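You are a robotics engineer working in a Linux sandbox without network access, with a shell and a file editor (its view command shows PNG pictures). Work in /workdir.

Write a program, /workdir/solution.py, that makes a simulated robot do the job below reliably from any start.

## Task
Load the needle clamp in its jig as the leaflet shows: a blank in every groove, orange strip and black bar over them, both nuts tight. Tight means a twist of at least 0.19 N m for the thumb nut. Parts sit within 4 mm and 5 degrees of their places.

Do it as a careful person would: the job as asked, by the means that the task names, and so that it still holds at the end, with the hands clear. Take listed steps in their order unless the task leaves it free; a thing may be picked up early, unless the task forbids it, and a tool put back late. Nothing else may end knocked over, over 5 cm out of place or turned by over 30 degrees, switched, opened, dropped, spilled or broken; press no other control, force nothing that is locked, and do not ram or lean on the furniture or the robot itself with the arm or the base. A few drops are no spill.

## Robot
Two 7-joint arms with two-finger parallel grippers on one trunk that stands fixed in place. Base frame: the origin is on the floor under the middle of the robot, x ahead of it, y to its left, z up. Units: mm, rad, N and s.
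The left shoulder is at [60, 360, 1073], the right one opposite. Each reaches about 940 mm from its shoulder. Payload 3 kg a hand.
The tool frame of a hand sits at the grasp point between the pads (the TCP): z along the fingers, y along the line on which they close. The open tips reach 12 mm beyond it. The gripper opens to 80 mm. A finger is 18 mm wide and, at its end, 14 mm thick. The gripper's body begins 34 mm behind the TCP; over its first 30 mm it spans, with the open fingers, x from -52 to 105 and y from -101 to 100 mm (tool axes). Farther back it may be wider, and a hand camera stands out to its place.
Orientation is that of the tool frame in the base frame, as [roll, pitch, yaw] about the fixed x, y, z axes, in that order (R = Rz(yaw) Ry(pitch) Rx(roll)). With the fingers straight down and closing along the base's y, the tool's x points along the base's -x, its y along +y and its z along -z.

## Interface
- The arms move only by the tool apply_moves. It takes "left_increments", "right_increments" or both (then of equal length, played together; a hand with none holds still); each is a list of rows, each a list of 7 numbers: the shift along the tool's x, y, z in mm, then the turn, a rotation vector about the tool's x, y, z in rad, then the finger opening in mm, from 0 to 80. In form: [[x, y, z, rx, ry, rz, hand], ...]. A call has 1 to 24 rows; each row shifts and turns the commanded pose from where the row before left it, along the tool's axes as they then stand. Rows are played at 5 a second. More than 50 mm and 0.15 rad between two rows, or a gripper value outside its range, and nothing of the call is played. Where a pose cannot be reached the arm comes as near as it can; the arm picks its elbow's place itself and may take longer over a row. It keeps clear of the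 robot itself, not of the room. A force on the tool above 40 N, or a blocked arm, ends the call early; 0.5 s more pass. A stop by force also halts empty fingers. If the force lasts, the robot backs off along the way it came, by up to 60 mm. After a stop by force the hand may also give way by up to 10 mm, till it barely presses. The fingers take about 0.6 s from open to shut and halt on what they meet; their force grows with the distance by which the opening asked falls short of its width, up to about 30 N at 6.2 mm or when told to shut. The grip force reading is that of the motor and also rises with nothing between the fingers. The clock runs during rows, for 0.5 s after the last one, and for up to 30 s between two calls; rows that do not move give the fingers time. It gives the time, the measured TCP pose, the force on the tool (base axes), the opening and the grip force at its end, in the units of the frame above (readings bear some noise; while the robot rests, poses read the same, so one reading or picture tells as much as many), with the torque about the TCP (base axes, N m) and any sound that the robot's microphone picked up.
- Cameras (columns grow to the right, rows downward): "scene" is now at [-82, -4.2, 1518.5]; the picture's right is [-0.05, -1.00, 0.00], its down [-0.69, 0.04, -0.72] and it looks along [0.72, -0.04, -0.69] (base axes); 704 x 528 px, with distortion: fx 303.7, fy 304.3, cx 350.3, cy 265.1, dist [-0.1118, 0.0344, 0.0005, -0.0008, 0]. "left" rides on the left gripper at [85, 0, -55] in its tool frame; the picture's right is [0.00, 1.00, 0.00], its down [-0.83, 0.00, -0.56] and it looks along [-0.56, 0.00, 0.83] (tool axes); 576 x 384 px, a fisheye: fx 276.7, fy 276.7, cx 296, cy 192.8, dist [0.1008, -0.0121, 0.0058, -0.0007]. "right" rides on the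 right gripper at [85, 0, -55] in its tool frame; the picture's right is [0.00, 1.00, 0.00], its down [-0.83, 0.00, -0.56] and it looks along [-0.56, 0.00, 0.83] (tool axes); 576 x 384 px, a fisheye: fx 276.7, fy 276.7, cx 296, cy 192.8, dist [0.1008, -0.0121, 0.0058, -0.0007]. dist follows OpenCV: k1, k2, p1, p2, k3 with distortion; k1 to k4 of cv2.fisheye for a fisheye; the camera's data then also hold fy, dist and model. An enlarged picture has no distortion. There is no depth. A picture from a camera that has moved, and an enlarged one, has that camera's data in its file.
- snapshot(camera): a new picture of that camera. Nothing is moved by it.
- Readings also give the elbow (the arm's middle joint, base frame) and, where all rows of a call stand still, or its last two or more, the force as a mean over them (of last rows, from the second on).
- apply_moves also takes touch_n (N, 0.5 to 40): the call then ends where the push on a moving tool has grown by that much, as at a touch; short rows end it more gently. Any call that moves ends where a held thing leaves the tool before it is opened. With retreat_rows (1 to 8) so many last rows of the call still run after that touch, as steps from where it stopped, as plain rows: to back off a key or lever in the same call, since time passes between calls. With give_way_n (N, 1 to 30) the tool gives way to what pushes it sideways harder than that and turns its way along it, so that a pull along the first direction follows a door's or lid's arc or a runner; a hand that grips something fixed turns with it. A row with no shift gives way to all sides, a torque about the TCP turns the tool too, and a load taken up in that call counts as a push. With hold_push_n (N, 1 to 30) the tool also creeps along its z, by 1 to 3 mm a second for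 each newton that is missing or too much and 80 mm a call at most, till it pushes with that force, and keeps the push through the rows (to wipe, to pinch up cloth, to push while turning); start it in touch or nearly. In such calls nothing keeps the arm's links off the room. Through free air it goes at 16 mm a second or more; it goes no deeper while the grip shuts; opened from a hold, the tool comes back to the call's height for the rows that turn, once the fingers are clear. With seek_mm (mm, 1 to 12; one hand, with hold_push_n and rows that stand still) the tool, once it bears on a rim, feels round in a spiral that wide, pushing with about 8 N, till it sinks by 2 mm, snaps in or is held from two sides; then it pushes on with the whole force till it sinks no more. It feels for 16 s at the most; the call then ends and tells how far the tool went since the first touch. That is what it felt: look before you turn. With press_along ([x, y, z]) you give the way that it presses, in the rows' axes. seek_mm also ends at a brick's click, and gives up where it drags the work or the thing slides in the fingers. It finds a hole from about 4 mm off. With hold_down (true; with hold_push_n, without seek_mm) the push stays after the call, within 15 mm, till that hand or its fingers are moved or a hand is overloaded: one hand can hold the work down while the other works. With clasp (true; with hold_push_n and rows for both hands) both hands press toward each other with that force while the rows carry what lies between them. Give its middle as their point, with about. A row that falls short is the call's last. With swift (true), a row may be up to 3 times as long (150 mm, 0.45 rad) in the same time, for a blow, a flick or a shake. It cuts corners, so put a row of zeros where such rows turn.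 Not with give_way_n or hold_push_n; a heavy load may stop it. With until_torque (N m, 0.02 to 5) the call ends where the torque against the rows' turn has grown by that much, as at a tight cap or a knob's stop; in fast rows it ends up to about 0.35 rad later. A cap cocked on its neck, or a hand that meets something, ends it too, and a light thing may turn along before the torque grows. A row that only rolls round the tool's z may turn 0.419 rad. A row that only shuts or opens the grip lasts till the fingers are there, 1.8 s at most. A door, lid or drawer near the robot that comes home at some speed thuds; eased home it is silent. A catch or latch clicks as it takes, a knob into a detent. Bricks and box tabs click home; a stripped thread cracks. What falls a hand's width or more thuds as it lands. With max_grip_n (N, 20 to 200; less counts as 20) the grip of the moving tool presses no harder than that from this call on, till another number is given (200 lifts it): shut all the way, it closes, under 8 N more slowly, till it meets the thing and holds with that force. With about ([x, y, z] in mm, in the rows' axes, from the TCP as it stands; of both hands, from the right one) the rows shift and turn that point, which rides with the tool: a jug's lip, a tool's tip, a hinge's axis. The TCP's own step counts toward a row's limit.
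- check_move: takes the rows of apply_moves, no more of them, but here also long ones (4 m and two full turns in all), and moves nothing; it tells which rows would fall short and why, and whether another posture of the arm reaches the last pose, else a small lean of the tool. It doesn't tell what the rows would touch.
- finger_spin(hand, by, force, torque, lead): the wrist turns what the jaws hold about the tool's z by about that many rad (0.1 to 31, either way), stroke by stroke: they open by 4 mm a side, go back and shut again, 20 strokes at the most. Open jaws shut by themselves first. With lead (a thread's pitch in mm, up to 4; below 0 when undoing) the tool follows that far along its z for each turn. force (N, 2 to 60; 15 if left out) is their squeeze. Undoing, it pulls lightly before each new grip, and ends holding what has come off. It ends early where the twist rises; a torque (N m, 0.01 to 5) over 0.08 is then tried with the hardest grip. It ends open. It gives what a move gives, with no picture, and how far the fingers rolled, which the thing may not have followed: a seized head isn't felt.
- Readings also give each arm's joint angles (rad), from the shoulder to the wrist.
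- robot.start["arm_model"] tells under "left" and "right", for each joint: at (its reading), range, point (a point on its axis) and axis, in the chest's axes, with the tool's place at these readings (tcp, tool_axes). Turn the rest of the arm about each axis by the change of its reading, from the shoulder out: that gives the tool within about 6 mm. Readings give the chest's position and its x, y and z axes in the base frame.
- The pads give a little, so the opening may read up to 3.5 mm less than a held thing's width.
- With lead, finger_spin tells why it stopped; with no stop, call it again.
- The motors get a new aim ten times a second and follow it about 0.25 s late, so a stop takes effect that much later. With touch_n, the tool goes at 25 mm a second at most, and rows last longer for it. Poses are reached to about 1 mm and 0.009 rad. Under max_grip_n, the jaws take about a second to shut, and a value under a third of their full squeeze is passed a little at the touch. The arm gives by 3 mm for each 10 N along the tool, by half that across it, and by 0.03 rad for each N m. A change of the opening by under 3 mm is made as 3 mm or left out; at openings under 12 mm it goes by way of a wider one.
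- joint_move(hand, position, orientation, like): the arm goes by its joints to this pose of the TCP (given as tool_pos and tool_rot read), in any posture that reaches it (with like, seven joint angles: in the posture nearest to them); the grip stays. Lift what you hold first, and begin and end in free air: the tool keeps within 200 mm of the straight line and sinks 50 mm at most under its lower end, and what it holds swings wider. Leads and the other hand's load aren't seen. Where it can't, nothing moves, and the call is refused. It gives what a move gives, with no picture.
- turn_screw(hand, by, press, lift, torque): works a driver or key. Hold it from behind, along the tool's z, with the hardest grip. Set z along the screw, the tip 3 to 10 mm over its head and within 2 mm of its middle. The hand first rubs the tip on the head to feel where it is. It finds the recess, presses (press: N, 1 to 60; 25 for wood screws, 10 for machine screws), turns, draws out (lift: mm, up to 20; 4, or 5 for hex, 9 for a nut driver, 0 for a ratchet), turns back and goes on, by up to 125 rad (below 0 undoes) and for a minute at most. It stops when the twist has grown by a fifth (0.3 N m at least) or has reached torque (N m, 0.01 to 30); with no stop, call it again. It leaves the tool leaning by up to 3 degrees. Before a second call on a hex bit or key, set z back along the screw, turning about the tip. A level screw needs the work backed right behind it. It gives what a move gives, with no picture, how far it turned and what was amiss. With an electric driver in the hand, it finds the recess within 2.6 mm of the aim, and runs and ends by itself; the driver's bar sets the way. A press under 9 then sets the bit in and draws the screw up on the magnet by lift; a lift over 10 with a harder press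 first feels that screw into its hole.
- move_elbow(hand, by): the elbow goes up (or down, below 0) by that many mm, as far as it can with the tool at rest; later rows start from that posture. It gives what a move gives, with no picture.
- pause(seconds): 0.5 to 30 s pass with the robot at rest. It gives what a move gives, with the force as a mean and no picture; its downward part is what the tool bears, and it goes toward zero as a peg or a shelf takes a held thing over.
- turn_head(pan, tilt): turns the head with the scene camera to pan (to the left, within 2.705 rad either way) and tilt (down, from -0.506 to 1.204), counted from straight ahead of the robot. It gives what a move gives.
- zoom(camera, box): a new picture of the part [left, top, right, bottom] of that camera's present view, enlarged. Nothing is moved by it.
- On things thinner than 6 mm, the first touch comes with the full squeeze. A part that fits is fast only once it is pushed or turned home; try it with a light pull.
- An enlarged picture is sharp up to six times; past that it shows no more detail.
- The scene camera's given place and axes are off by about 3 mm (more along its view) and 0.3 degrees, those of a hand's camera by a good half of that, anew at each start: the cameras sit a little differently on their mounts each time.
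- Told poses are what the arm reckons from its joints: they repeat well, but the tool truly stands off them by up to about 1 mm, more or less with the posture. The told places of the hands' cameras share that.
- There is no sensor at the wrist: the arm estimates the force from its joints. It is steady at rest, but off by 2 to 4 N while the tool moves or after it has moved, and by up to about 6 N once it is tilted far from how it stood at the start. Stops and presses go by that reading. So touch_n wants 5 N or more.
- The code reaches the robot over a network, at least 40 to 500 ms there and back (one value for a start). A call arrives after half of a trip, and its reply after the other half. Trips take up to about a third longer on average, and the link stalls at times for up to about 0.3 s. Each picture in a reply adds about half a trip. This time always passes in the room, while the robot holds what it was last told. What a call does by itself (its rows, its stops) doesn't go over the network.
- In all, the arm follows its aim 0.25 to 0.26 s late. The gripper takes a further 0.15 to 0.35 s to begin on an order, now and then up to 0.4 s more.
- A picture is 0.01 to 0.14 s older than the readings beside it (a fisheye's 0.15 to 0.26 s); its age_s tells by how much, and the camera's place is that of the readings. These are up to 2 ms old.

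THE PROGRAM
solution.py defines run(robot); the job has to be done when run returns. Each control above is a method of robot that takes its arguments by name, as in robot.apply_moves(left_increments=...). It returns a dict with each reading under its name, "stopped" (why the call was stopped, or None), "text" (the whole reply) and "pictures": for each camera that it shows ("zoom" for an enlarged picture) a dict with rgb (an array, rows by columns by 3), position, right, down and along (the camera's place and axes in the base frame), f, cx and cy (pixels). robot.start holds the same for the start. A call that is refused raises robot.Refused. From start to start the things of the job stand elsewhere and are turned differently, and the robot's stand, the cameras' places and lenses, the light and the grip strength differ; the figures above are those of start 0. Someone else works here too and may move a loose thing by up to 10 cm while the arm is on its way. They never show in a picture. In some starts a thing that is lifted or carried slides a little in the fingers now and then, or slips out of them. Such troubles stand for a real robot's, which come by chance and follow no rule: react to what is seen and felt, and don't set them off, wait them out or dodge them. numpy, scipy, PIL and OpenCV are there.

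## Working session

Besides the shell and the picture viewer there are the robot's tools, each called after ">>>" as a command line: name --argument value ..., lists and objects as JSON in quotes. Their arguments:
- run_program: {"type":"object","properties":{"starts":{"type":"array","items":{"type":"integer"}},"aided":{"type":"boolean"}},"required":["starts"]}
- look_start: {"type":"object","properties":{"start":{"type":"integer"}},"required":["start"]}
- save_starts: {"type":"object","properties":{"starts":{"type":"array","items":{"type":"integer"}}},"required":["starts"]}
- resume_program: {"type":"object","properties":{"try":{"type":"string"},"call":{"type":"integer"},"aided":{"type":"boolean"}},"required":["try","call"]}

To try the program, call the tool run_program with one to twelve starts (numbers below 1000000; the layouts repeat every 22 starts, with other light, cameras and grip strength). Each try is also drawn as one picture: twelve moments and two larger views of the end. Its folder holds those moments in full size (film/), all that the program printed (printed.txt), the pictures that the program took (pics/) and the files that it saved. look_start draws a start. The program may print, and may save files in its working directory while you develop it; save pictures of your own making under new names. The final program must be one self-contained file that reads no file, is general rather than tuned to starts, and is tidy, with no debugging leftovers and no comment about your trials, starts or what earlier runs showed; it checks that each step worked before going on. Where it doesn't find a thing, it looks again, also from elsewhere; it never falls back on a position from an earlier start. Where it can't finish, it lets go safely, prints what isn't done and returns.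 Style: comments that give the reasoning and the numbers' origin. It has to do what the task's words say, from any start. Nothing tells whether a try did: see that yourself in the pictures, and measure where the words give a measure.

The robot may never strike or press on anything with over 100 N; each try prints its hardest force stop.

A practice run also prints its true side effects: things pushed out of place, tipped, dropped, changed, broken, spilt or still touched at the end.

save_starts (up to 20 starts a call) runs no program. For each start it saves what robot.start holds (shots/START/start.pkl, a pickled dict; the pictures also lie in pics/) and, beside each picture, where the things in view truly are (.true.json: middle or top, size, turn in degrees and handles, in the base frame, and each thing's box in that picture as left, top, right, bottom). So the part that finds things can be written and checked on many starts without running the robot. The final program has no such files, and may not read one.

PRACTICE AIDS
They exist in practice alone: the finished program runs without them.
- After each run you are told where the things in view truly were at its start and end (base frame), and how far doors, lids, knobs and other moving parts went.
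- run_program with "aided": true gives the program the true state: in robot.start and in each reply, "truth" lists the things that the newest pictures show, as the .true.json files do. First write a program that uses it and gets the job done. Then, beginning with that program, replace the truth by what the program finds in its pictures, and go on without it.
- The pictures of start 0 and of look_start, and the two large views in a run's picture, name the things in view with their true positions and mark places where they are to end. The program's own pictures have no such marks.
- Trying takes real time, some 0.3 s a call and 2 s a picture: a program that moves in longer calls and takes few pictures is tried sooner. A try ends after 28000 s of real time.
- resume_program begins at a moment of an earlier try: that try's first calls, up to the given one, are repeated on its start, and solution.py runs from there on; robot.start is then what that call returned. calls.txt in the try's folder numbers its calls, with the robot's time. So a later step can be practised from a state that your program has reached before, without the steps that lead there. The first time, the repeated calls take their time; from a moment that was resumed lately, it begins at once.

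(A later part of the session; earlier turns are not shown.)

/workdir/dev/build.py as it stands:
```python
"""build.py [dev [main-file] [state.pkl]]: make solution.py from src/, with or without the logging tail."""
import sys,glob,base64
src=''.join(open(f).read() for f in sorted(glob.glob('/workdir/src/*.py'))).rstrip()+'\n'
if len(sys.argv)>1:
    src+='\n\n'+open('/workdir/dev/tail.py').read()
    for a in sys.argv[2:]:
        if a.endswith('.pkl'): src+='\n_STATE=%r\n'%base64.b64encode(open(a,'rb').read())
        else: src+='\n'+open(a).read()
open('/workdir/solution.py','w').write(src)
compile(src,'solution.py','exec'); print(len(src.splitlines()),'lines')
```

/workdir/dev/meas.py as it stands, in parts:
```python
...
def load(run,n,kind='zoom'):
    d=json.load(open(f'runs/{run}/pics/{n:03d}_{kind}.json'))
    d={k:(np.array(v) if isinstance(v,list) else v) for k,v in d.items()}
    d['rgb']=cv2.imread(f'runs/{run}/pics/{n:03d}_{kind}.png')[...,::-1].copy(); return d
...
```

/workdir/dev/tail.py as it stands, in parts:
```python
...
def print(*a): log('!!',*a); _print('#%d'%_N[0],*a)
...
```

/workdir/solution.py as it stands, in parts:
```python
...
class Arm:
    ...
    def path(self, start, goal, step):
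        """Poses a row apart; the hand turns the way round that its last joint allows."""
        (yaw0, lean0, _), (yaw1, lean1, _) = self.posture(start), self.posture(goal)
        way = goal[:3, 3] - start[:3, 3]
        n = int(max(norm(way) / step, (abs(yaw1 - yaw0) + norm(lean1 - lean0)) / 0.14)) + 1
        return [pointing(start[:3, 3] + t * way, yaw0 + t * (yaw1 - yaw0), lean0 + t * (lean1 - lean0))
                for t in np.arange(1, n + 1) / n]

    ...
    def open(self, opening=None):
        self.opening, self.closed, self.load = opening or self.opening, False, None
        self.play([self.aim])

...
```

>>> run_program --starts '[301,302,303,304,305,306,307,308,309,310,311,312]'

```text
start 301: the program ran to its end; ended at 1048 s after 409 calls; force stops 0; side effects: none; picture: runs/047_start301/film.png
truly, at the start (base frame, mm): grooved clamp jaw middle [613.0, -314.0, 761.0], turned -93.0 degrees; needle blank middle [669.0, 312.0, 762.0], turned -72.0 degrees; needle blank middle [675.0, 295.0, 762.0], turned -72.0 degrees; needle blank middle [682.0, 278.0, 762.0], turned -72.0 degrees; needle blank middle [685.0, 260.0, 762.0], turned -72.0 degrees; needle blank middle [692.0, 243.0, 762.0], turned -72.0 degrees; needle blank middle [698.0, 227.0, 762.0], turned -72.0 degrees; needle blank middle [702.0, 209.0, 762.0], turned -72.0 degrees; needle blank middle [708.0, 192.0, 762.0], turned -72.0 degrees; needle blank middle [714.0, 175.0, 762.0], turned -72.0 degrees; needle blank middle [718.0, 157.0, 762.0], turned -72.0 degrees; pressure strip middle [723.0, -314.0, 763.0], turned -96.0 degrees; clamp bar middle [783.0, -320.0, 765.0], turned -96.0 degrees; thumb nut middle [854.0, -261.0, 746.0], turned -89.0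 degrees; thumb nut middle [866.0, -370.0, 746.0], turned -78.0 degrees; blank pallet middle [694.0, 235.0, 752.0], turned -72.0 degrees
truly, at the end (base frame, mm): grooved clamp jaw middle [816.0, -50.0, 771.0], turned -90.0 degrees; needle blank middle [776.0, -131.0, 764.0], turned -90.0 degrees; needle blank middle [776.0, -112.0, 764.0], turned -90.0 degrees; needle blank middle [776.0, -95.0, 764.0], turned -90.0 degrees; needle blank middle [776.0, -77.0, 764.0], turned -90.0 degrees; needle blank middle [776.0, -59.0, 764.0], turned -90.0 degrees; needle blank middle [775.0, -41.0, 764.0], turned -90.0 degrees; needle blank middle [776.0, -23.0, 764.0], turned -90.0 degrees; needle blank middle [776.0, -5.0, 764.0], turned -90.0 degrees; needle blank middle [776.0, 13.0, 764.0], turned -90.0 degrees; needle blank middle [777.0, 31.0, 764.0], turned -90.0 degrees; pressure strip middle [807.0, -49.0, 768.0], turned -90.0 degrees; clamp bar middle [807.0, -49.0, 776.0], turned -90.0 degrees; thumb nut middle [807.0, -160.0, 787.0], turned -119.0 degrees; thumb nut middle [807.0, 60.0, 787.0], turned -108.0 degrees; blank pallet middle [694.0, 238.0, 752.0], turned -72.0 degrees
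The clamp is loaded. The nuts took 0.43 and 0.45 N m.

start 302: the program ran to its end; ended at 1409 s after 636 calls; force stops 0; side effects: none; picture: runs/047_start302/film.png
truly, at the start (base frame, mm): grooved clamp jaw middle [619.0, -305.0, 761.0], turned -94.0 degrees; needle blank middle [773.0, 326.0, 762.0], turned -74.0 degrees; needle blank middle [779.0, 309.0, 762.0], turned -74.0 degrees; needle blank middle [785.0, 292.0, 762.0], turned -74.0 degrees; needle blank middle [788.0, 274.0, 762.0], turned -74.0 degrees; needle blank middle [793.0, 257.0, 762.0], turned -74.0 degrees; needle blank middle [799.0, 240.0, 762.0], turned -74.0 degrees; needle blank middle [802.0, 222.0, 762.0], turned -74.0 degrees; needle blank middle [808.0, 205.0, 762.0], turned -74.0 degrees; needle blank middle [814.0, 188.0, 762.0], turned -74.0 degrees; needle blank middle [817.0, 170.0, 762.0], turned -74.0 degrees; pressure strip middle [744.0, -386.0, 763.0], turned -90.0 degrees; clamp bar middle [804.0, -386.0, 765.0], turned -90.0 degrees; thumb nut middle [898.0, -234.0, 746.0], turned -99.0 degrees; thumb nut middle [935.0, -344.0, 746.0], turned -92.0 degrees; blank pallet middle [796.0, 249.0, 752.0], turned -74.0 degrees
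truly, at the end (base frame, mm): grooved clamp jaw middle [817.0, -49.0, 771.0], turned -90.0 degrees; needle blank middle [776.0, -131.0, 764.0], turned -90.0 degrees; needle blank middle [776.0, -113.0, 764.0], turned -90.0 degrees; needle blank middle [777.0, -95.0, 764.0], turned -90.0 degrees; needle blank middle [777.0, -77.0, 764.0], turned -90.0 degrees; needle blank middle [778.0, -59.0, 764.0], turned -90.0 degrees; needle blank middle [777.0, -41.0, 764.0], turned 90.0 degrees; needle blank middle [776.0, -23.0, 764.0], turned -90.0 degrees; needle blank middle [776.0, -5.0, 764.0], turned -90.0 degrees; needle blank middle [777.0, 13.0, 764.0], turned -90.0 degrees; needle blank middle [776.0, 31.0, 764.0], turned -90.0 degrees; pressure strip middle [807.0, -50.0, 768.0], turned -90.0 degrees; clamp bar middle [807.0, -49.0, 776.0], turned -90.0 degrees; thumb nut middle [808.0, -159.0, 787.0], turned -125.0 degrees; thumb nut middle [808.0, 61.0, 787.0], turned -118.0 degrees; strip rest middle [774.0, -386.0, 750.0], turned -90.0 degrees
Mishap: the fingers met something on their way to the blank.
The clamp is loaded. The nuts took 0.28 and 0.28 N m.

start 303: the program ran to its end; ended at 1226 s after 508 calls; force stops 0; side effects: none; picture: runs/047_start303/film.png
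truly, at the start (base frame, mm): grooved clamp jaw middle [641.0, -259.0, 761.0], turned -92.0 degrees; needle blank middle [774.0, 325.0, 762.0], turned -60.0 degrees; needle blank middle [784.0, 310.0, 762.0], turned -60.0 degrees; needle blank middle [793.0, 295.0, 762.0], turned -60.0 degrees; needle blank middle [801.0, 278.0, 762.0], turned -60.0 degrees; needle blank middle [811.0, 263.0, 762.0], turned -60.0 degrees; needle blank middle [820.0, 248.0, 762.0], turned -60.0 degrees; needle blank middle [828.0, 232.0, 762.0], turned -60.0 degrees; needle blank middle [838.0, 216.0, 762.0], turned -60.0 degrees; needle blank middle [848.0, 201.0, 762.0], turned -60.0 degrees; needle blank middle [855.0, 185.0, 762.0], turned -60.0 degrees; pressure strip middle [751.0, -383.0, 763.0], turned -83.0 degrees; clamp bar middle [810.0, -376.0, 765.0], turned -83.0 degrees; thumb nut middle [896.0, -209.0, 746.0], turned -104.0 degrees; thumb nut middle [901.0, -285.0, 746.0], turned -105.0 degrees; strip rest middle [780.0, -380.0, 750.0], turned -83.0 degrees
truly, at the end (base frame, mm): grooved clamp jaw middle [816.0, -50.0, 771.0], turned -90.0 degrees; needle blank middle [775.0, -131.0, 764.0], turned -90.0 degrees; needle blank middle [776.0, -113.0, 764.0], turned -90.0 degrees; needle blank middle [776.0, -95.0, 764.0], turned -90.0 degrees; needle blank middle [776.0, -77.0, 764.0], turned -90.0 degrees; needle blank middle [776.0, -59.0, 764.0], turned -90.0 degrees; needle blank middle [775.0, -41.0, 764.0], turned -90.0 degrees; needle blank middle [776.0, -23.0, 764.0], turned -90.0 degrees; needle blank middle [776.0, -5.0, 764.0], turned -90.0 degrees; needle blank middle [777.0, 13.0, 764.0], turned -90.0 degrees; needle blank middle [776.0, 31.0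, 764.0], turned -90.0 degrees; pressure strip middle [807.0, -50.0, 768.0], turned -90.0 degrees; clamp bar middle [807.0, -49.0, 776.0], turned -90.0 degrees; thumb nut middle [807.0, 60.0, 787.0], turned -131.0 degrees; thumb nut middle [807.0, -160.0, 787.0], turned -131.0 degrees; strip rest middle [780.0, -380.0, 750.0], turned -83.0 degrees
The clamp is loaded. The nuts took 0.33 and 0.31 N m.

start 304: the program ran to its end; ended at 1409 s after 575 calls; force stops 0; side effects: none; picture: runs/047_start304/film.png
truly, at the start (base frame, mm): grooved clamp jaw middle [634.0, -304.0, 761.0], turned -95.0 degrees; needle blank middle [819.0, 314.0, 762.0], turned -100.0 degrees; needle blank middle [816.0, 296.0, 762.0], turned -100.0 degrees; needle blank middle [814.0, 278.0, 762.0], turned -100.0 degrees; needle blank middle [809.0, 261.0, 762.0], turned -100.0 degrees; needle blank middle [807.0, 243.0, 762.0], turned -100.0 degrees; needle blank middle [805.0, 225.0, 762.0], turned -100.0 degrees; needle blank middle [799.0, 208.0, 762.0], turned -100.0 degrees; needle blank middle [797.0, 190.0, 762.0], turned -100.0 degrees; needle blank middle [795.0, 172.0, 762.0], turned -100.0 degrees; needle blank middle [790.0, 155.0, 762.0], turned -100.0 degrees; pressure strip middle [740.0, -323.0, 763.0], turned -84.0 degrees; clamp bar middle [800.0, -317.0, 765.0], turned -84.0 degrees; thumb nut middle [910.0, -293.0, 746.0], turned -91.0 degrees; thumb nut middle [902.0, -232.0, 746.0], turned -125.0 degrees; blank pallet middle [805.0, 234.0, 752.0], turned -100.0 degrees
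truly, at the end (base frame, mm): grooved clamp jaw middle [816.0, -50.0, 771.0], turned -90.0 degrees; needle blank middle [776.0, -130.0, 764.0], turned -90.0 degrees; needle blank middle [776.0, -112.0, 764.0], turned -90.0 degrees; needle blank middle [775.0, -94.0, 764.0], turned -90.0 degrees; needle blank middle [776.0, -76.0, 764.0], turned -90.0 degrees; needle blank middle [776.0, -58.0, 764.0], turned -90.0 degrees; needle blank middle [775.0, -40.0, 764.0], turned -90.0 degrees; needle blank middle [775.0, -22.0, 764.0], turned -90.0 degrees; needle blank middle [776.0, -4.0, 764.0], turned -90.0 degrees; needle blank middle [776.0, 14.0, 764.0], turned 90.0 degrees; needle blank middle [776.0, 32.0, 764.0], turned -90.0 degrees; pressure strip middle [807.0, -50.0, 768.0], turned -90.0 degrees; clamp bar middle [807.0, -49.0, 776.0], turned -90.0 degrees; thumb nut middle [807.0, -160.0, 787.0], turned -117.0 degrees; thumb nut middle [807.0, 60.0, 787.0], turned -154.0 degrees; strip rest middle [770.0, -320.0, 750.0], turned -84.0 degrees
The clamp is loaded. The nuts took 0.34 and 0.28 N m.

start 305: the program ran to its end; ended at 1000 s after 342 calls; force stops 1, the hardest at 44 N; side effects: none; picture: runs/047_start305/film.png
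truly, at the start (base frame, mm): grooved clamp jaw middle [649.0, -310.0, 761.0], turned -82.0 degrees; needle blank middle [695.0, 321.0, 762.0], turned -65.0 degrees; needle blank middle [704.0, 305.0, 762.0], turned -65.0 degrees; needle blank middle [712.0, 289.0, 762.0], turned -65.0 degrees; needle blank middle [718.0, 272.0, 762.0], turned -65.0 degrees; needle blank middle [727.0, 256.0, 762.0], turned -65.0 degrees; needle blank middle [735.0, 240.0, 762.0], turned -65.0 degrees; needle blank middle [741.0, 223.0, 762.0], turned -65.0 degrees; needle blank middle [750.0, 207.0, 762.0], turned -65.0 degrees; needle blank middle [758.0, 192.0, 762.0], turned -65.0 degrees; needle blank middle [764.0, 174.0, 762.0], turned -65.0 degrees; pressure strip middle [745.0, -317.0, 763.0], turned -90.0 degrees; clamp bar middle [805.0, -317.0, 765.0], turned -90.0 degrees; thumb nut middle [869.0, -248.0, 746.0], turned -126.0 degrees; thumb nut middle [909.0, -371.0, 746.0], turned -66.0 degrees; strip rest middle [775.0, -317.0, 750.0], turned -90.0 degrees
truly, at the end (base frame, mm): grooved clamp jaw middle [796.0, -49.0, 778.0], turned -79.0 degrees; needle blank middle [771.0, -136.0, 771.0], turned -77.0 degrees; needle blank middle [768.0, -118.0, 771.0], turned -80.0 degrees; needle blank middle [765.0, -100.0, 771.0], turned -80.0 degrees; needle blank middle [761.0, -83.0, 771.0], turned -80.0 degrees; needle blank middle [757.0, -65.0, 771.0], turned -80.0 degrees; needle blank middle [755.0, -47.0, 771.0], turned -80.0 degrees; needle blank middle [751.0, -30.0, 771.0], turned 100.0 degrees; needle blank middle [747.0, -12.0, 772.0], turned -80.0 degrees; needle blank middle [745.0, 6.0, 772.0], turned 101.0 degrees; needle blank middle [741.0, 23.0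, 772.0], turned -80.0 degrees; pressure strip middle [788.0, -51.0, 776.0], turned -79.0 degrees; clamp bar middle [787.0, -50.0, 784.0], turned -79.0 degrees; thumb nut middle [807.0, -158.0, 794.0], turned -137.0 degrees; thumb nut middle [767.0, 58.0, 802.0], turned -72.0 degrees; blank pallet middle [731.0, 248.0, 752.0], turned -65.0 degrees
Mishap: the left hand didn't get where it was sent (it fell short).
Mishap: the left hand didn't get where it was sent (it fell short).
Mishap: the left hand didn't get where it was sent (stopped in row 3 (left hand): the force on the tool passed its limit at 44 N (the readings are from after the stop); the commanded pose is now the measured one).
Mishap: the nut 1 slipped out of the left hand.
Mishap: the nut 1 is not where it was.
Mishap: there is no room to take the nut 1.
Stopped: there is no room to take the nut 1.
Not done: nut 1 is not in place; nut 0 is not tight; nut 1 is not tight.

start 306: the program ran to its end; ended at 1398 s after 513 calls; force stops 0; side effects: none; picture: runs/047_start306/film.png
truly, at the start (base frame, mm): grooved clamp jaw middle [640.0, -391.0, 761.0], turned -96.0 degrees; needle blank middle [713.0, 322.0, 762.0], turned -54.0 degrees; needle blank middle [724.0, 308.0, 762.0], turned -54.0 degrees; needle blank middle [736.0, 294.0, 762.0], turned -54.0 degrees; needle blank middle [745.0, 279.0, 762.0], turned -54.0 degrees; needle blank middle [756.0, 265.0, 762.0], turned -54.0 degrees; needle blank middle [767.0, 251.0, 762.0], turned -54.0 degrees; needle blank middle [776.0, 235.0, 762.0], turned -54.0 degrees; needle blank middle [788.0, 221.0, 762.0], turned -54.0 degrees; needle blank middle [799.0, 207.0, 762.0], turned -54.0 degrees; needle blank middle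 [808.0, 191.0, 762.0], turned -54.0 degrees; pressure strip middle [748.0, -370.0, 763.0], turned -96.0 degrees; clamp bar middle [807.0, -376.0, 765.0], turned -96.0 degrees; thumb nut middle [879.0, -270.0, 746.0], turned -100.0 degrees; thumb nut middle [877.0, -360.0, 746.0], turned -102.0 degrees; blank pallet middle [761.0, 257.0, 752.0], turned -54.0 degrees
truly, at the end (base frame, mm): grooved clamp jaw middle [816.0, -50.0, 771.0], turned -90.0 degrees; needle blank middle [776.0, -131.0, 764.0], turned -90.0 degrees; needle blank middle [776.0, -113.0, 764.0], turned 91.0 degrees; needle blank middle [776.0, -95.0, 764.0], turned -90.0 degrees; needle blank middle [776.0, -77.0, 764.0], turned -90.0 degrees; needle blank middle [775.0, -59.0, 764.0], turned -90.0 degrees; needle blank middle [777.0, -41.0, 764.0], turned -90.0 degrees; needle blank middle [777.0, -23.0, 764.0], turned -90.0 degrees; needle blank middle [776.0, -5.0, 764.0], turned -90.0 degrees; needle blank middle [777.0, 13.0, 764.0], turned 90.0 degrees; needle blank middle [776.0, 31.0, 764.0], turned -90.0 degrees; pressure strip middle [807.0, -50.0, 768.0], turned -90.0 degrees; clamp bar middle [807.0, -49.0, 776.0], turned -90.0 degrees; thumb nut middle [807.0, -160.0, 787.0], turned -128.0 degrees; thumb nut middle [807.0, 60.0, 787.0], turned -129.0 degrees; blank pallet middle [762.0, 256.0, 752.0], turned -54.0 degrees
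The clamp is loaded. The nuts took 0.35 and 0.33 N m.

start 307: the program ran to its end; ended at 1472 s after 595 calls; force stops 0; side effects: none; picture: runs/047_start307/film.png
truly, at the start (base frame, mm): grooved clamp jaw middle [605.0, -337.0, 761.0], turned -80.0 degrees; needle blank middle [727.0, 337.0, 762.0], turned -87.0 degrees; needle blank middle [729.0, 319.0, 762.0], turned -87.0 degrees; needle blank middle [731.0, 301.0, 762.0], turned -87.0 degrees; needle blank middle [730.0, 283.0, 762.0], turned -87.0 degrees; needle blank middle [732.0, 265.0, 762.0], turned -87.0 degrees; needle blank middle [734.0, 247.0, 762.0], turned -87.0 degrees; needle blank middle [733.0, 229.0, 762.0], turned -87.0 degrees; needle blank middle [735.0, 211.0, 762.0], turned -87.0 degrees; needle blank middle [737.0, 193.0, 762.0], turned -87.0 degrees; needle blank middle [736.0, 175.0, 762.0], turned -87.0 degrees; pressure strip middle [740.0, -350.0, 763.0], turned -91.0 degrees; clamp bar middle [800.0, -351.0, 765.0], turned -91.0 degrees; thumb nut middle [911.0, -250.0, 746.0], turned -93.0 degrees; thumb nut middle [887.0, -295.0, 746.0], turned -87.0 degrees; strip rest middle [770.0, -350.0, 750.0], turned -91.0 degrees
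truly, at the end (base frame, mm): grooved clamp jaw middle [816.0, -50.0, 771.0], turned -90.0 degrees; needle blank middle [776.0, -131.0, 764.0], turned -90.0 degrees; needle blank middle [776.0, -113.0, 764.0], turned -90.0 degrees; needle blank middle [776.0, -95.0, 764.0], turned -90.0 degrees; needle blank middle [775.0, -77.0, 764.0], turned -90.0 degrees; needle blank middle [776.0, -59.0, 764.0], turned -90.0 degrees; needle blank middle [776.0, -41.0, 764.0], turned 90.0 degrees; needle blank middle [776.0, -23.0, 764.0], turned -90.0 degrees; needle blank middle [776.0, -5.0, 764.0], turned -90.0 degrees; needle blank middle [776.0, 13.0, 764.0], turned -90.0 degrees; needle blank middle [776.0, 31.0, 764.0], turned -90.0 degrees; pressure strip middle [808.0, -49.0, 768.0], turned -90.0 degrees; clamp bar middle [807.0, -50.0, 776.0], turned -90.0 degrees; thumb nut middle [807.0, 60.0, 787.0], turned -119.0 degrees; thumb nut middle [807.0, -160.0, 787.0], turned -109.0 degrees; blank pallet middle [732.0, 256.0, 752.0], turned -87.0 degrees
Mishap: the jaw slipped out of the right hand.
The clamp is loaded. The nuts took 0.29 and 0.34 N m.

start 308: the program ran to its end; ended at 1183 s after 514 calls; force stops 0; side effects: none; picture: runs/047_start308/film.png
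truly, at the start (base frame, mm): grooved clamp jaw middle [639.0, -316.0, 761.0], turned -78.0 degrees; needle blank middle [709.0, 307.0, 762.0], turned -90.0 degrees; needle blank middle [710.0, 289.0, 762.0], turned -90.0 degrees; needle blank middle [711.0, 271.0, 762.0], turned -90.0 degrees; needle blank middle [708.0, 253.0, 762.0], turned -90.0 degrees; needle blank middle [709.0, 235.0, 762.0], turned -90.0 degrees; needle blank middle [710.0, 217.0, 762.0], turned -90.0 degrees; needle blank middle [708.0, 199.0, 762.0], turned -90.0 degrees; needle blank middle [709.0, 181.0, 762.0], turned -90.0 degrees; needle blank middle [710.0, 163.0, 762.0], turned -90.0 degrees; needle blank middle [708.0, 145.0, 762.0], turned -90.0 degrees; pressure strip middle [748.0, -381.0, 763.0], turned -95.0 degrees; clamp bar middle [807.0, -386.0, 765.0], turned -95.0 degrees; thumb nut middle [877.0, -288.0, 746.0], turned -110.0 degrees; thumb nut middle [899.0, -339.0, 746.0], turned -83.0 degrees; blank pallet middle [709.0, 226.0, 752.0], turned -90.0 degrees
truly, at the end (base frame, mm): grooved clamp jaw middle [816.0, -50.0, 771.0], turned -90.0 degrees; needle blank middle [776.0, -131.0, 764.0], turned -90.0 degrees; needle blank middle [777.0, -113.0, 764.0], turned -90.0 degrees; needle blank middle [776.0, -95.0, 764.0], turned -90.0 degrees; needle blank middle [776.0, -77.0, 764.0], turned -90.0 degrees; needle blank middle [777.0, -59.0, 764.0], turned 90.0 degrees; needle blank middle [776.0, -41.0, 764.0], turned 90.0 degrees; needle blank middle [776.0, -23.0, 764.0], turned -90.0 degrees; needle blank middle [777.0, -5.0, 764.0], turned -90.0 degrees; needle blank middle [777.0, 13.0, 764.0], turned -90.0 degrees; needle blank middle [777.0, 31.0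, 764.0], turned -90.0 degrees; pressure strip middle [807.0, -50.0, 768.0], turned -90.0 degrees; clamp bar middle [807.0, -49.0, 776.0], turned -90.0 degrees; thumb nut middle [807.0, 60.0, 787.0], turned -132.0 degrees; thumb nut middle [807.0, -160.0, 787.0], turned -107.0 degrees; blank pallet middle [709.0, 226.0, 752.0], turned -90.0 degrees
The clamp is loaded. The nuts took 0.30 and 0.43 N m.

start 309: the program ran to its end; ended at 1284 s after 511 calls; force stops 0; side effects: none; picture: runs/047_start309/film.png
truly, at the start (base frame, mm): grooved clamp jaw middle [623.0, -386.0, 761.0], turned -93.0 degrees; needle blank middle [672.0, 339.0, 762.0], turned -64.0 degrees; needle blank middle [681.0, 323.0, 762.0], turned -64.0 degrees; needle blank middle [690.0, 307.0, 762.0], turned -64.0 degrees; needle blank middle [696.0, 290.0, 762.0], turned -64.0 degrees; needle blank middle [705.0, 275.0, 762.0], turned -64.0 degrees; needle blank middle [714.0, 259.0, 762.0], turned -64.0 degrees; needle blank middle [720.0, 242.0, 762.0], turned -64.0 degrees; needle blank middle [729.0, 226.0, 762.0], turned -64.0 degrees; needle blank middle [738.0, 211.0, 762.0], turned -64.0 degrees; needle blank middle [744.0, 194.0, 762.0], turned -64.0 degrees; pressure strip middle [718.0, -319.0, 763.0], turned -85.0 degrees; clamp bar middle [778.0, -314.0, 765.0], turned -85.0 degrees; thumb nut middle [851.0, -274.0, 746.0], turned -97.0 degrees; thumb nut middle [907.0, -269.0, 746.0], turned -80.0 degrees; strip rest middle [748.0, -317.0, 750.0], turned -85.0 degrees
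truly, at the end (base frame, mm): grooved clamp jaw middle [816.0, -50.0, 771.0], turned -90.0 degrees; needle blank middle [776.0, -130.0, 764.0], turned -90.0 degrees; needle blank middle [776.0, -113.0, 764.0], turned -90.0 degrees; needle blank middle [775.0, -95.0, 764.0], turned -90.0 degrees; needle blank middle [776.0, -77.0, 764.0], turned -90.0 degrees; needle blank middle [776.0, -59.0, 764.0], turned -90.0 degrees; needle blank middle [777.0, -41.0, 764.0], turned -90.0 degrees; needle blank middle [776.0, -23.0, 764.0], turned -90.0 degrees; needle blank middle [776.0, -5.0, 764.0], turned -90.0 degrees; needle blank middle [777.0, 13.0, 764.0], turned -90.0 degrees; needle blank middle [776.0, 31.0, 764.0], turned -90.0 degrees; pressure strip middle [808.0, -50.0, 768.0], turned -90.0 degrees; clamp bar middle [807.0, -50.0, 776.0], turned -90.0 degrees; thumb nut middle [807.0, -160.0, 787.0], turned -130.0 degrees; thumb nut middle [807.0, 60.0, 787.0], turned -108.0 degrees; blank pallet middle [709.0, 266.0, 752.0], turned -64.0 degrees
The clamp is loaded. The nuts took 0.36 and 0.38 N m.

start 310: the program ran to its end; ended at 1178 s after 475 calls; force stops 0; side effects: none; picture: runs/047_start310/film.png
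truly, at the start (base frame, mm): grooved clamp jaw middle [613.0, -396.0, 761.0], turned -79.0 degrees; needle blank middle [799.0, 318.0, 762.0], turned -88.0 degrees; needle blank middle [800.0, 300.0, 762.0], turned -88.0 degrees; needle blank middle [802.0, 282.0, 762.0], turned -88.0 degrees; needle blank middle [801.0, 264.0, 762.0], turned -88.0 degrees; needle blank middle [802.0, 246.0, 762.0], turned -88.0 degrees; needle blank middle [804.0, 228.0, 762.0], turned -88.0 degrees; needle blank middle [803.0, 210.0, 762.0], turned -88.0 degrees; needle blank middle [805.0, 192.0, 762.0], turned -88.0 degrees; needle blank middle [806.0, 174.0, 762.0], turned -88.0 degrees; needle blank middle [805.0, 156.0, 762.0], turned -88.0 degrees; pressure strip middle [734.0, -316.0, 763.0], turned -94.0 degrees; clamp bar middle [794.0, -320.0, 765.0], turned -94.0 degrees; thumb nut middle [904.0, -159.0, 746.0], turned -104.0 degrees; thumb nut middle [902.0, -345.0, 746.0], turned -92.0 degrees; blank pallet middle [803.0, 237.0, 752.0], turned -88.0 degrees
truly, at the end (base frame, mm): grooved clamp jaw middle [816.0, -50.0, 771.0], turned -90.0 degrees; needle blank middle [776.0, -131.0, 764.0], turned -90.0 degrees; needle blank middle [777.0, -113.0, 764.0], turned -90.0 degrees; needle blank middle [776.0, -95.0, 764.0], turned -90.0 degrees; needle blank middle [776.0, -77.0, 764.0], turned -90.0 degrees; needle blank middle [776.0, -59.0, 764.0], turned -90.0 degrees; needle blank middle [776.0, -41.0, 764.0], turned -90.0 degrees; needle blank middle [776.0, -23.0, 764.0], turned -90.0 degrees; needle blank middle [777.0, -5.0, 764.0], turned -90.0 degrees; needle blank middle [777.0, 13.0, 764.0], turned 88.0 degrees; needle blank middle [777.0, 31.0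, 764.0], turned -91.0 degrees; pressure strip middle [808.0, -50.0, 768.0], turned -90.0 degrees; clamp bar middle [807.0, -49.0, 776.0], turned -90.0 degrees; thumb nut middle [807.0, -160.0, 787.0], turned -136.0 degrees; thumb nut middle [807.0, 60.0, 787.0], turned -121.0 degrees; strip rest middle [764.0, -318.0, 750.0], turned -94.0 degrees
Mishap: the left hand didn't get where it was sent (it fell short).
The clamp is loaded. The nuts took 0.39 and 0.47 N m.

start 311: the program ran to its end; ended at 1130 s after 465 calls; force stops 0; side effects: none; picture: runs/047_start311/film.png
truly, at the start (base frame, mm): grooved clamp jaw middle [599.0, -357.0, 761.0], turned -82.0 degrees; needle blank middle [632.0, 301.0, 762.0], turned -58.0 degrees; needle blank middle [643.0, 286.0, 762.0], turned -58.0 degrees; needle blank middle [653.0, 271.0, 762.0], turned -58.0 degrees; needle blank middle [661.0, 255.0, 762.0], turned -58.0 degrees; needle blank middle [672.0, 240.0, 762.0], turned -58.0 degrees; needle blank middle [682.0, 226.0, 762.0], turned -58.0 degrees; needle blank middle [690.0, 209.0, 762.0], turned -58.0 degrees; needle blank middle [700.0, 195.0, 762.0], turned -58.0 degrees; needle blank middle [711.0, 180.0, 762.0], turned -58.0 degrees; needle blank middle [719.0, 164.0, 762.0], turned -58.0 degrees; pressure strip middle [723.0, -358.0, 763.0], turned -92.0 degrees; clamp bar middle [783.0, -360.0, 765.0], turned -92.0 degrees; thumb nut middle [845.0, -298.0, 746.0], turned -90.0 degrees; thumb nut middle [892.0, -275.0, 746.0], turned -82.0 degrees; blank pallet middle [676.0, 233.0, 752.0], turned -58.0 degrees
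truly, at the end (base frame, mm): grooved clamp jaw middle [816.0, -50.0, 771.0], turned -90.0 degrees; needle blank middle [776.0, -131.0, 764.0], turned -90.0 degrees; needle blank middle [776.0, -113.0, 764.0], turned -90.0 degrees; needle blank middle [776.0, -95.0, 764.0], turned -90.0 degrees; needle blank middle [775.0, -77.0, 764.0], turned -90.0 degrees; needle blank middle [775.0, -59.0, 764.0], turned -90.0 degrees; needle blank middle [776.0, -41.0, 764.0], turned 90.0 degrees; needle blank middle [775.0, -23.0, 764.0], turned -90.0 degrees; needle blank middle [775.0, -4.0, 764.0], turned -90.0 degrees; needle blank middle [776.0, 13.0, 764.0], turned -90.0 degrees; needle blank middle [775.0, 31.0, 764.0], turned -90.0 degrees; pressure strip middle [807.0, -50.0, 768.0], turned -90.0 degrees; clamp bar middle [807.0, -49.0, 776.0], turned -90.0 degrees; thumb nut middle [807.0, 60.0, 787.0], turned -120.0 degrees; thumb nut middle [807.0, -160.0, 787.0], turned -111.0 degrees; blank pallet middle [677.0, 231.0, 752.0], turned -58.0 degrees
The clamp is loaded. The nuts took 0.42 and 0.34 N m.

start 312: the program ran to its end; ended at 1310 s after 562 calls; force stops 0; side effects: none; picture: runs/047_start312/film.png
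truly, at the start (base frame, mm): grooved clamp jaw middle [632.0, -376.0, 761.0], turned -102.0 degrees; needle blank middle [753.0, 361.0, 762.0], turned -98.0 degrees; needle blank middle [751.0, 343.0, 762.0], turned -98.0 degrees; needle blank middle [750.0, 325.0, 762.0], turned -98.0 degrees; needle blank middle [745.0, 307.0, 762.0], turned -98.0 degrees; needle blank middle [743.0, 289.0, 762.0], turned -98.0 degrees; needle blank middle [742.0, 271.0, 762.0], turned -98.0 degrees; needle blank middle [737.0, 254.0, 762.0], turned -98.0 degrees; needle blank middle [736.0, 236.0, 762.0], turned -98.0 degrees; needle blank middle [734.0, 218.0, 762.0], turned -98.0 degrees; needle blank middle [730.0, 200.0, 762.0], turned -98.0 degrees; pressure strip middle [737.0, -356.0, 763.0], turned -86.0 degrees; clamp bar middle [797.0, -352.0, 765.0], turned -86.0 degrees; thumb nut middle [929.0, -276.0, 746.0], turned -104.0 degrees; thumb nut middle [879.0, -311.0, 746.0], turned -79.0 degrees; blank pallet middle [742.0, 280.0, 752.0], turned -98.0 degrees
truly, at the end (base frame, mm): grooved clamp jaw middle [816.0, -50.0, 771.0], turned -90.0 degrees; needle blank middle [775.0, -131.0, 764.0], turned -90.0 degrees; needle blank middle [776.0, -113.0, 764.0], turned -90.0 degrees; needle blank middle [776.0, -95.0, 764.0], turned -90.0 degrees; needle blank middle [775.0, -77.0, 764.0], turned -90.0 degrees; needle blank middle [775.0, -59.0, 764.0], turned -90.0 degrees; needle blank middle [776.0, -41.0, 764.0], turned 90.0 degrees; needle blank middle [776.0, -23.0, 764.0], turned -90.0 degrees; needle blank middle [776.0, -5.0, 764.0], turned -90.0 degrees; needle blank middle [776.0, 13.0, 764.0], turned -90.0 degrees; needle blank middle [776.0, 31.0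, 764.0], turned -90.0 degrees; pressure strip middle [807.0, -50.0, 768.0], turned -90.0 degrees; clamp bar middle [807.0, -49.0, 776.0], turned -90.0 degrees; thumb nut middle [807.0, 60.0, 787.0], turned -154.0 degrees; thumb nut middle [807.0, -160.0, 787.0], turned -110.0 degrees; blank pallet middle [742.0, 280.0, 752.0], turned -98.0 degrees
Mishap: the nut 1 is not where it was.
The clamp is loaded. The nuts took 0.36 and 0.36 N m.
```

```bash
cd /workdir && cp solution.py dev/final_047.py; awk '$1>=268{printf "%s:%s:%s ", $1,$2,substr($4,1,6)}' runs/047_start305/calls.txt; echo; ls runs/047_start305/pics | grep png | tail -32 | tr '\n' ' '; ls runs/047_start305/film; python - <<'E'
import json,glob,os
for f in sorted(glob.glob('/workdir/runs/047_start305/pics/*.json'))[-26:]:
    d=json.load(open(f)); print(os.path.basename(f)[:-5],d['position'],[round(x,2) for x in d['along']],[round(x,2) for x in d['right']])
E
```

```text
268:541.4:apply_ 269:543.0:apply_ 270:545.5:apply_ 271:545.6:snapsh 272:547.5:apply_ 273:547.6:snapsh 274:549.5:apply_ 275:553.8:apply_ 276:604.2:finger 277:605.6:apply_ 278:605.6:snapsh 279:610.2:apply_ 280:672.4:finger 281:673.8:apply_ 282:673.8:snapsh 283:678.7:apply_ 284:739.9:finger 285:741.5:apply_ 286:741.5:snapsh 287:745.5:apply_ 288:749.1:apply_ 289:749.1:zoom 290:750.5:apply_ 291:754.4:apply_ 292:755.6:apply_ 293:757.1:apply_ 294:760.5:apply_ 295:760.5:snapsh 296:762.4:apply_ 297:762.7:snapsh 298:764.7:apply_ 299:764.7:snapsh 300:766.7:apply_ 301:771.2:apply_ 302:772.2:apply_ 303:773.2:apply_ 304:774.3:apply_ 305:775.3:apply_ 306:777.0:apply_ 307:782.4:apply_ 308:785.1:apply_ 309:785.1:snapsh 310:785.2:zoom 311:788.8:zoom 312:801.4:zoom 313:814.0:zoom 314:832.2:apply_ 315:833.1:apply_ 316:834.4:joint_ 317:834.4:snapsh 318:834.5:zoom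 319:838.0:zoom 320:848.5:zoom 321:857.3:zoom 322:867.8:zoom 323:878.2:zoom 324:888.1:zoom 325:909.2:apply_ 326:910.1:apply_ 327:910.2:zoom 328:919.3:apply_ 329:920.9:apply_ 330:920.9:snapsh 331:921.0:zoom 332:931.5:apply_ 333:935.1:apply_ 334:940.4:joint_ 335:940.4:snapsh 336:940.5:zoom 337:950.7:zoom 338:960.9:zoom 339:970.3:zoom 340:979.9:zoom 341:990.9:zoom 342:1000.2:zoom 
316_right.png 322_right.png 327_right.png 332_right.png 335_zoom.png 341_left.png 343_left.png 345_left.png 356_left.png 357_zoom.png 358_zoom.png 359_zoom.png 360_zoom.png 365_right.png 366_zoom.png 367_zoom.png 368_zoom.png 369_zoom.png 370_zoom.png 371_zoom.png 373_zoom.png 376_zoom.png 379_left.png 380_zoom.png 385_right.png 386_zoom.png 387_zoom.png 388_zoom.png 389_zoom.png 390_zoom.png 391_zoom.png 393_zoom.png 00_0s.png
01_45s.png
02_70s.png
03_111s.png
04_143s.png
05_205s.png
06_255s.png
07_359s.png
08_449s.png
09_740s.png
10_878s.png
11_1000s.png
343_left [719.2, 59.6, 875.0] [0.6, -0.01, -0.8] [0.0, 1.0, -0.01]
345_left [719.7, 60.2, 875.7] [0.6, -0.01, -0.8] [0.0, 1.0, -0.01]
356_left [726.7, 41.0, 946.1] [-0.0, -0.0, -1.0] [-0.0, -1.0, 0.0]
357_zoom [726.7, 41.1, 946.1] [-0.0, -0.0, -1.0] [-0.0, -1.0, 0.0]
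358_zoom [726.8, 41.1, 946.1] [-0.0, -0.0, -1.0] [-0.0, -1.0, 0.0]
359_zoom [726.7, 41.1, 946.1] [-0.0, -0.0, -1.0] [-0.0, -1.0, 0.0]
360_zoom [726.7, 41.1, 946.1] [-0.0, -0.0, -1.0] [-0.0, -1.0, 0.0]
365_right [403.8, -330.6, 1070.0] [0.76, 0.0, -0.65] [-0.01, 1.0, 0.0]
366_zoom [403.7, -330.7, 1070.0] [0.76, 0.0, -0.65] [-0.01, 1.0, 0.0]
367_zoom [403.8, -330.7, 1070.0] [0.76, 0.0, -0.65] [-0.01, 1.0, 0.0]
368_zoom [403.8, -330.7, 1070.0] [0.76, 0.0, -0.65] [-0.01, 1.0, 0.0]
369_zoom [403.8, -330.7, 1070.0] [0.76, 0.0, -0.65] [-0.01, 1.0, 0.0]
370_zoom [403.8, -330.7, 1070.0] [0.76, 0.0, -0.65] [-0.01, 1.0, 0.0]
371_zoom [403.8, -330.7, 1070.0] [0.76, 0.0, -0.65] [-0.01, 1.0, 0.0]
373_zoom [403.8, -330.7, 1070.0] [0.76, 0.0, -0.65] [-0.01, 1.0, 0.0]
376_zoom [727.0, 169.3, 822.7] [0.63, -0.64, -0.43] [0.71, 0.7, -0.0]
379_left [761.6, 83.4, 947.1] [-0.0, -0.0, -1.0] [0.01, -1.0, 0.0]
380_zoom [761.5, 83.5, 947.1] [-0.0, -0.0, -1.0] [0.01, -1.0, 0.0]
385_right [403.8, -330.4, 1069.9] [0.76, 0.0, -0.65] [-0.01, 1.0, 0.0]
386_zoom [403.7, -330.4, 1069.9] [0.76, 0.0, -0.65] [-0.01, 1.0, 0.0]
387_zoom [403.8, -330.4, 1069.9] [0.76, 0.0, -0.65] [-0.01, 1.0, 0.0]
388_zoom [403.8, -330.4, 1069.9] [0.76, 0.0, -0.65] [-0.01, 1.0, 0.0]
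389_zoom [403.8, -330.4, 1069.9] [0.76, 0.0, -0.65] [-0.01, 1.0, 0.0]
390_zoom [403.8, -330.4, 1069.9] [0.76, 0.0, -0.65] [-0.01, 1.0, 0.0]
391_zoom [403.8, -330.4, 1069.9] [0.76, 0.0, -0.65] [-0.01, 1.0, 0.0]
393_zoom [403.8, -330.4, 1069.9] [0.76, 0.0, -0.65] [-0.01, 1.0, 0.0]
```

View /workdir/runs/047_start305/film.png

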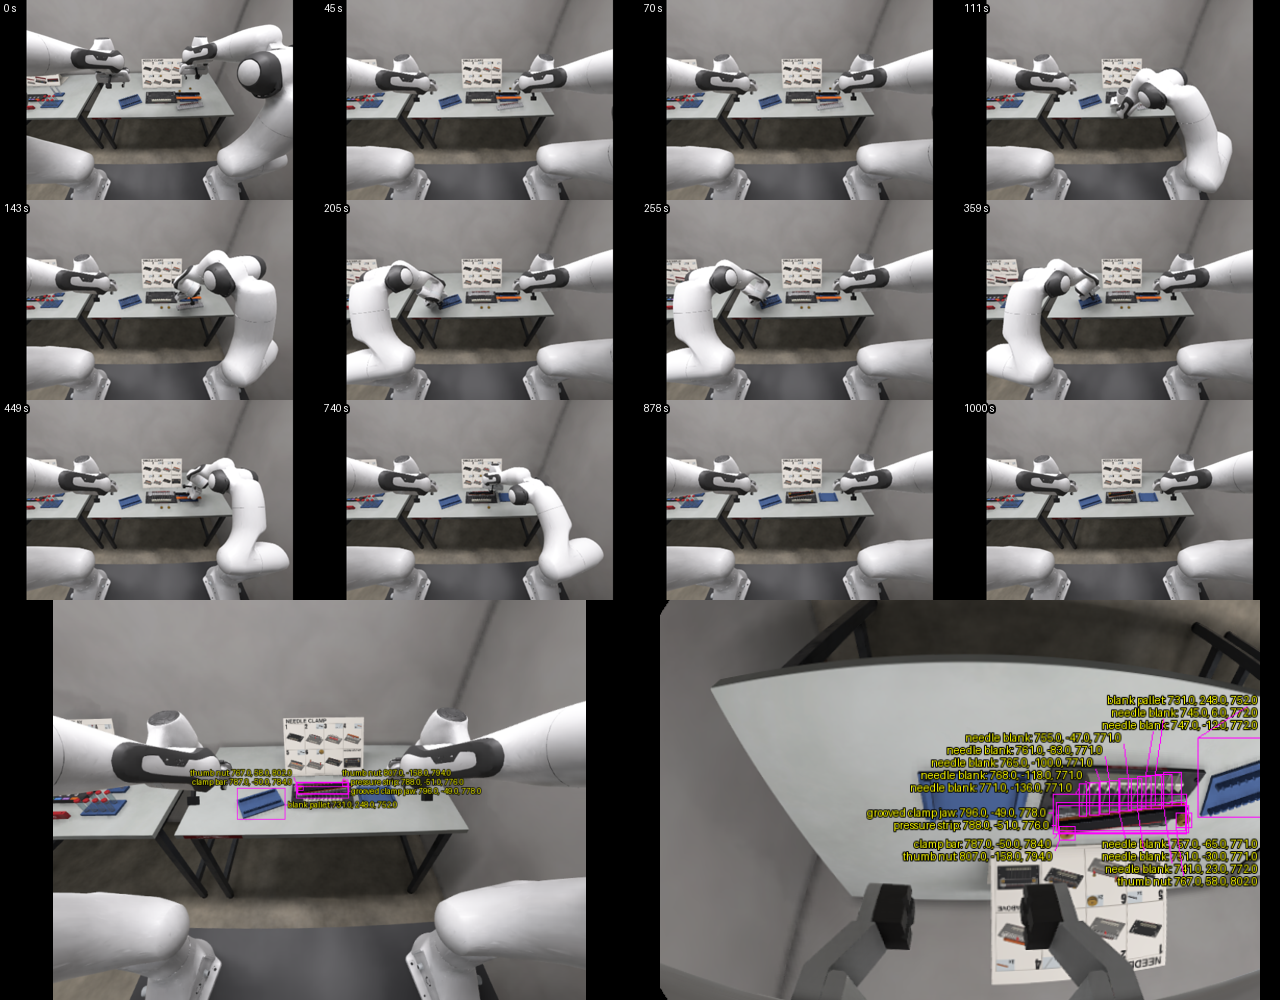

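```bash
cd /workdir && cat > dev/m_peek.py <<'E'
def _main(robot):
    _print('\n'.join(l for l in robot.start['text'].split('\n') if not l.startswith(('right_','chest','head')))[:1500])
E
python dev/build.py dev dev/m_peek.py; awk '$1>=120{printf "%s:%s:%s ", $1,$2,substr($4,1,3)}' runs/047_start310/calls.txt | tr ' ' '\n' | awk -F: '$1>=255 && $1<=380' | tr '\n' ' '
```

```text
2116 lines
255:520.1:app 256:522.9:app 257:523.0:zoo 258:524.3:app 259:528.3:app 260:529.5:app 261:531.1:app 262:533.5:app 263:533.6:sna 264:535.6:app 265:535.7:sna 266:537.7:app 267:541.7:app 268:593.5:fin 269:594.9:app 270:595.0:sna 271:599.7:app 272:663.5:fin 273:664.9:app 274:664.9:sna 275:669.7:app 276:726.2:fin 277:728.4:app 278:728.5:sna 279:732.5:app 280:736.1:app 281:736.1:zoo 282:737.5:app 283:741.5:app 284:742.7:app 285:744.3:app 286:746.9:app 287:747.0:sna 288:749.0:app 289:749.0:sna 290:751.0:app 291:755.6:app 292:797.6:fin 293:803.0:app 294:805.8:app 295:805.9:sna 296:810.4:app 297:866.7:fin 298:872.2:app 299:875.0:app 300:875.1:sna 301:880.0:app 302:940.0:fin 303:944.1:app 304:945.1:app 305:953.0:joi 306:959.0:app 307:959.8:app 308:959.8:sna 309:965.0:app 310:998.3:fin 311:1003.7:app 312:1005.8:app 313:1005.9:sna 314:1007.9:app 315:1007.9:sna 316:1013.3:app 317:1015.3:app 318:1016.1:app 319:1016.9:app 320:1017.6:app 321:1018.4:app 322:1019.2:app 323:1020.0:app 324:1020.8:app 325:1021.6:app 326:1022.4:app 327:1023.2:app 328:1024.0:app 329:1025.0:app 330:1025.8:app 331:1026.5:app 332:1027.3:app 333:1028.5:app 334:1029.3:app 335:1030.1:app 336:1030.9:app 337:1031.7:app 338:1032.5:app 339:1033.3:app 340:1034.1:app 341:1034.8:app 342:1035.6:app 343:1036.4:app 344:1037.2:app 345:1038.0:app 346:1038.8:app 347:1039.6:app 348:1040.4:app 349:1041.2:app 350:1042.0:app 351:1042.8:app 352:1043.5:app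 353:1044.3:app 354:1045.1:app 355:1045.9:app 356:1046.7:app 357:1047.5:app 358:1048.3:app 359:1049.1:app 360:1049.8:app 361:1050.6:app 362:1051.4:app 363:1052.2:app 364:1053.2:app 365:1058.8:app 366:1059.8:app 367:1062.7:app 368:1062.8:sna 369:1067.5:app 370:1069.5:app 371:1070.3:app 372:1071.1:app 373:1071.9:app 374:1072.7:app 375:1073.4:app 376:1074.2:app 377:1075.0:app 378:1075.8:app 379:1076.6:app 380:1077.6:app 
```

>>> resume_program --try "047_start305" --call 301

```text
start 305: the program ran to its end; ended at 771 s after 0 calls; force stops 0; side effects: nc nut is still touched; picture: runs/048_start305/film.png
truly, at the start (base frame, mm): grooved clamp jaw middle [649.0, -310.0, 761.0], turned -82.0 degrees; needle blank middle [695.0, 321.0, 762.0], turned -65.0 degrees; needle blank middle [704.0, 305.0, 762.0], turned -65.0 degrees; needle blank middle [712.0, 289.0, 762.0], turned -65.0 degrees; needle blank middle [718.0, 272.0, 762.0], turned -65.0 degrees; needle blank middle [727.0, 256.0, 762.0], turned -65.0 degrees; needle blank middle [735.0, 240.0, 762.0], turned -65.0 degrees; needle blank middle [741.0, 223.0, 762.0], turned -65.0 degrees; needle blank middle [750.0, 207.0, 762.0], turned -65.0 degrees; needle blank middle [758.0, 192.0, 762.0], turned -65.0 degrees; needle blank middle [764.0, 174.0, 762.0], turned -65.0 degrees; pressure strip middle [745.0, -317.0, 763.0], turned -90.0 degrees; clamp bar middle [805.0, -317.0, 765.0], turned -90.0 degrees; thumb nut middle [869.0, -248.0, 746.0], turned -126.0 degrees; thumb nut middle [909.0, -371.0, 746.0], turned -66.0 degrees; strip rest middle [775.0, -317.0, 750.0], turned -90.0 degrees
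truly, at the end (base frame, mm): grooved clamp jaw middle [816.0, -50.0, 771.0], turned -90.0 degrees; needle blank middle [776.0, -131.0, 764.0], turned -90.0 degrees; needle blank middle [776.0, -113.0, 764.0], turned -90.0 degrees; needle blank middle [776.0, -95.0, 764.0], turned -90.0 degrees; needle blank middle [775.0, -77.0, 764.0], turned -90.0 degrees; needle blank middle [775.0, -59.0, 764.0], turned -90.0 degrees; needle blank middle [776.0, -41.0, 764.0], turned -90.0 degrees; needle blank middle [776.0, -23.0, 764.0], turned 90.0 degrees; needle blank middle [775.0, -5.0, 764.0], turned -90.0 degrees; needle blank middle [776.0, 13.0, 764.0], turned 90.0 degrees; needle blank middle [775.0, 31.0, 764.0], turned -90.0 degrees; pressure strip middle [807.0, -51.0, 768.0], turned -90.0 degrees; clamp bar middle [807.0, -50.0, 776.0], turned -90.0 degrees; thumb nut middle [807.0, -160.0, 787.0], turned -147.0 degrees; thumb nut middle [807.0, 60.0, 793.0], turned -68.0 degrees; blank pallet middle [731.0, 248.0, 752.0], turned -65.0 degrees
t: 771.2
left_tool_pos: [804.7, 60.0, 802.2]
left_tool_rot: [-3.127, 0.043, 3.138]
left_contact_force: [0.3, 1.4, 5.3]
left_ft_torque: [-0.18, 0.04, 0.11]
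left_grip_width: 25.0
left_gripper_force: 27.6
left_joint angles: [0.284, 1.237, 0.213, 0.803, -0.23, 1.073, 0.454]
left_elbow: [367.0, 252.0, 1100.1]
left joints allow a turn about the tool's z of: [4.189, -1.745]
```

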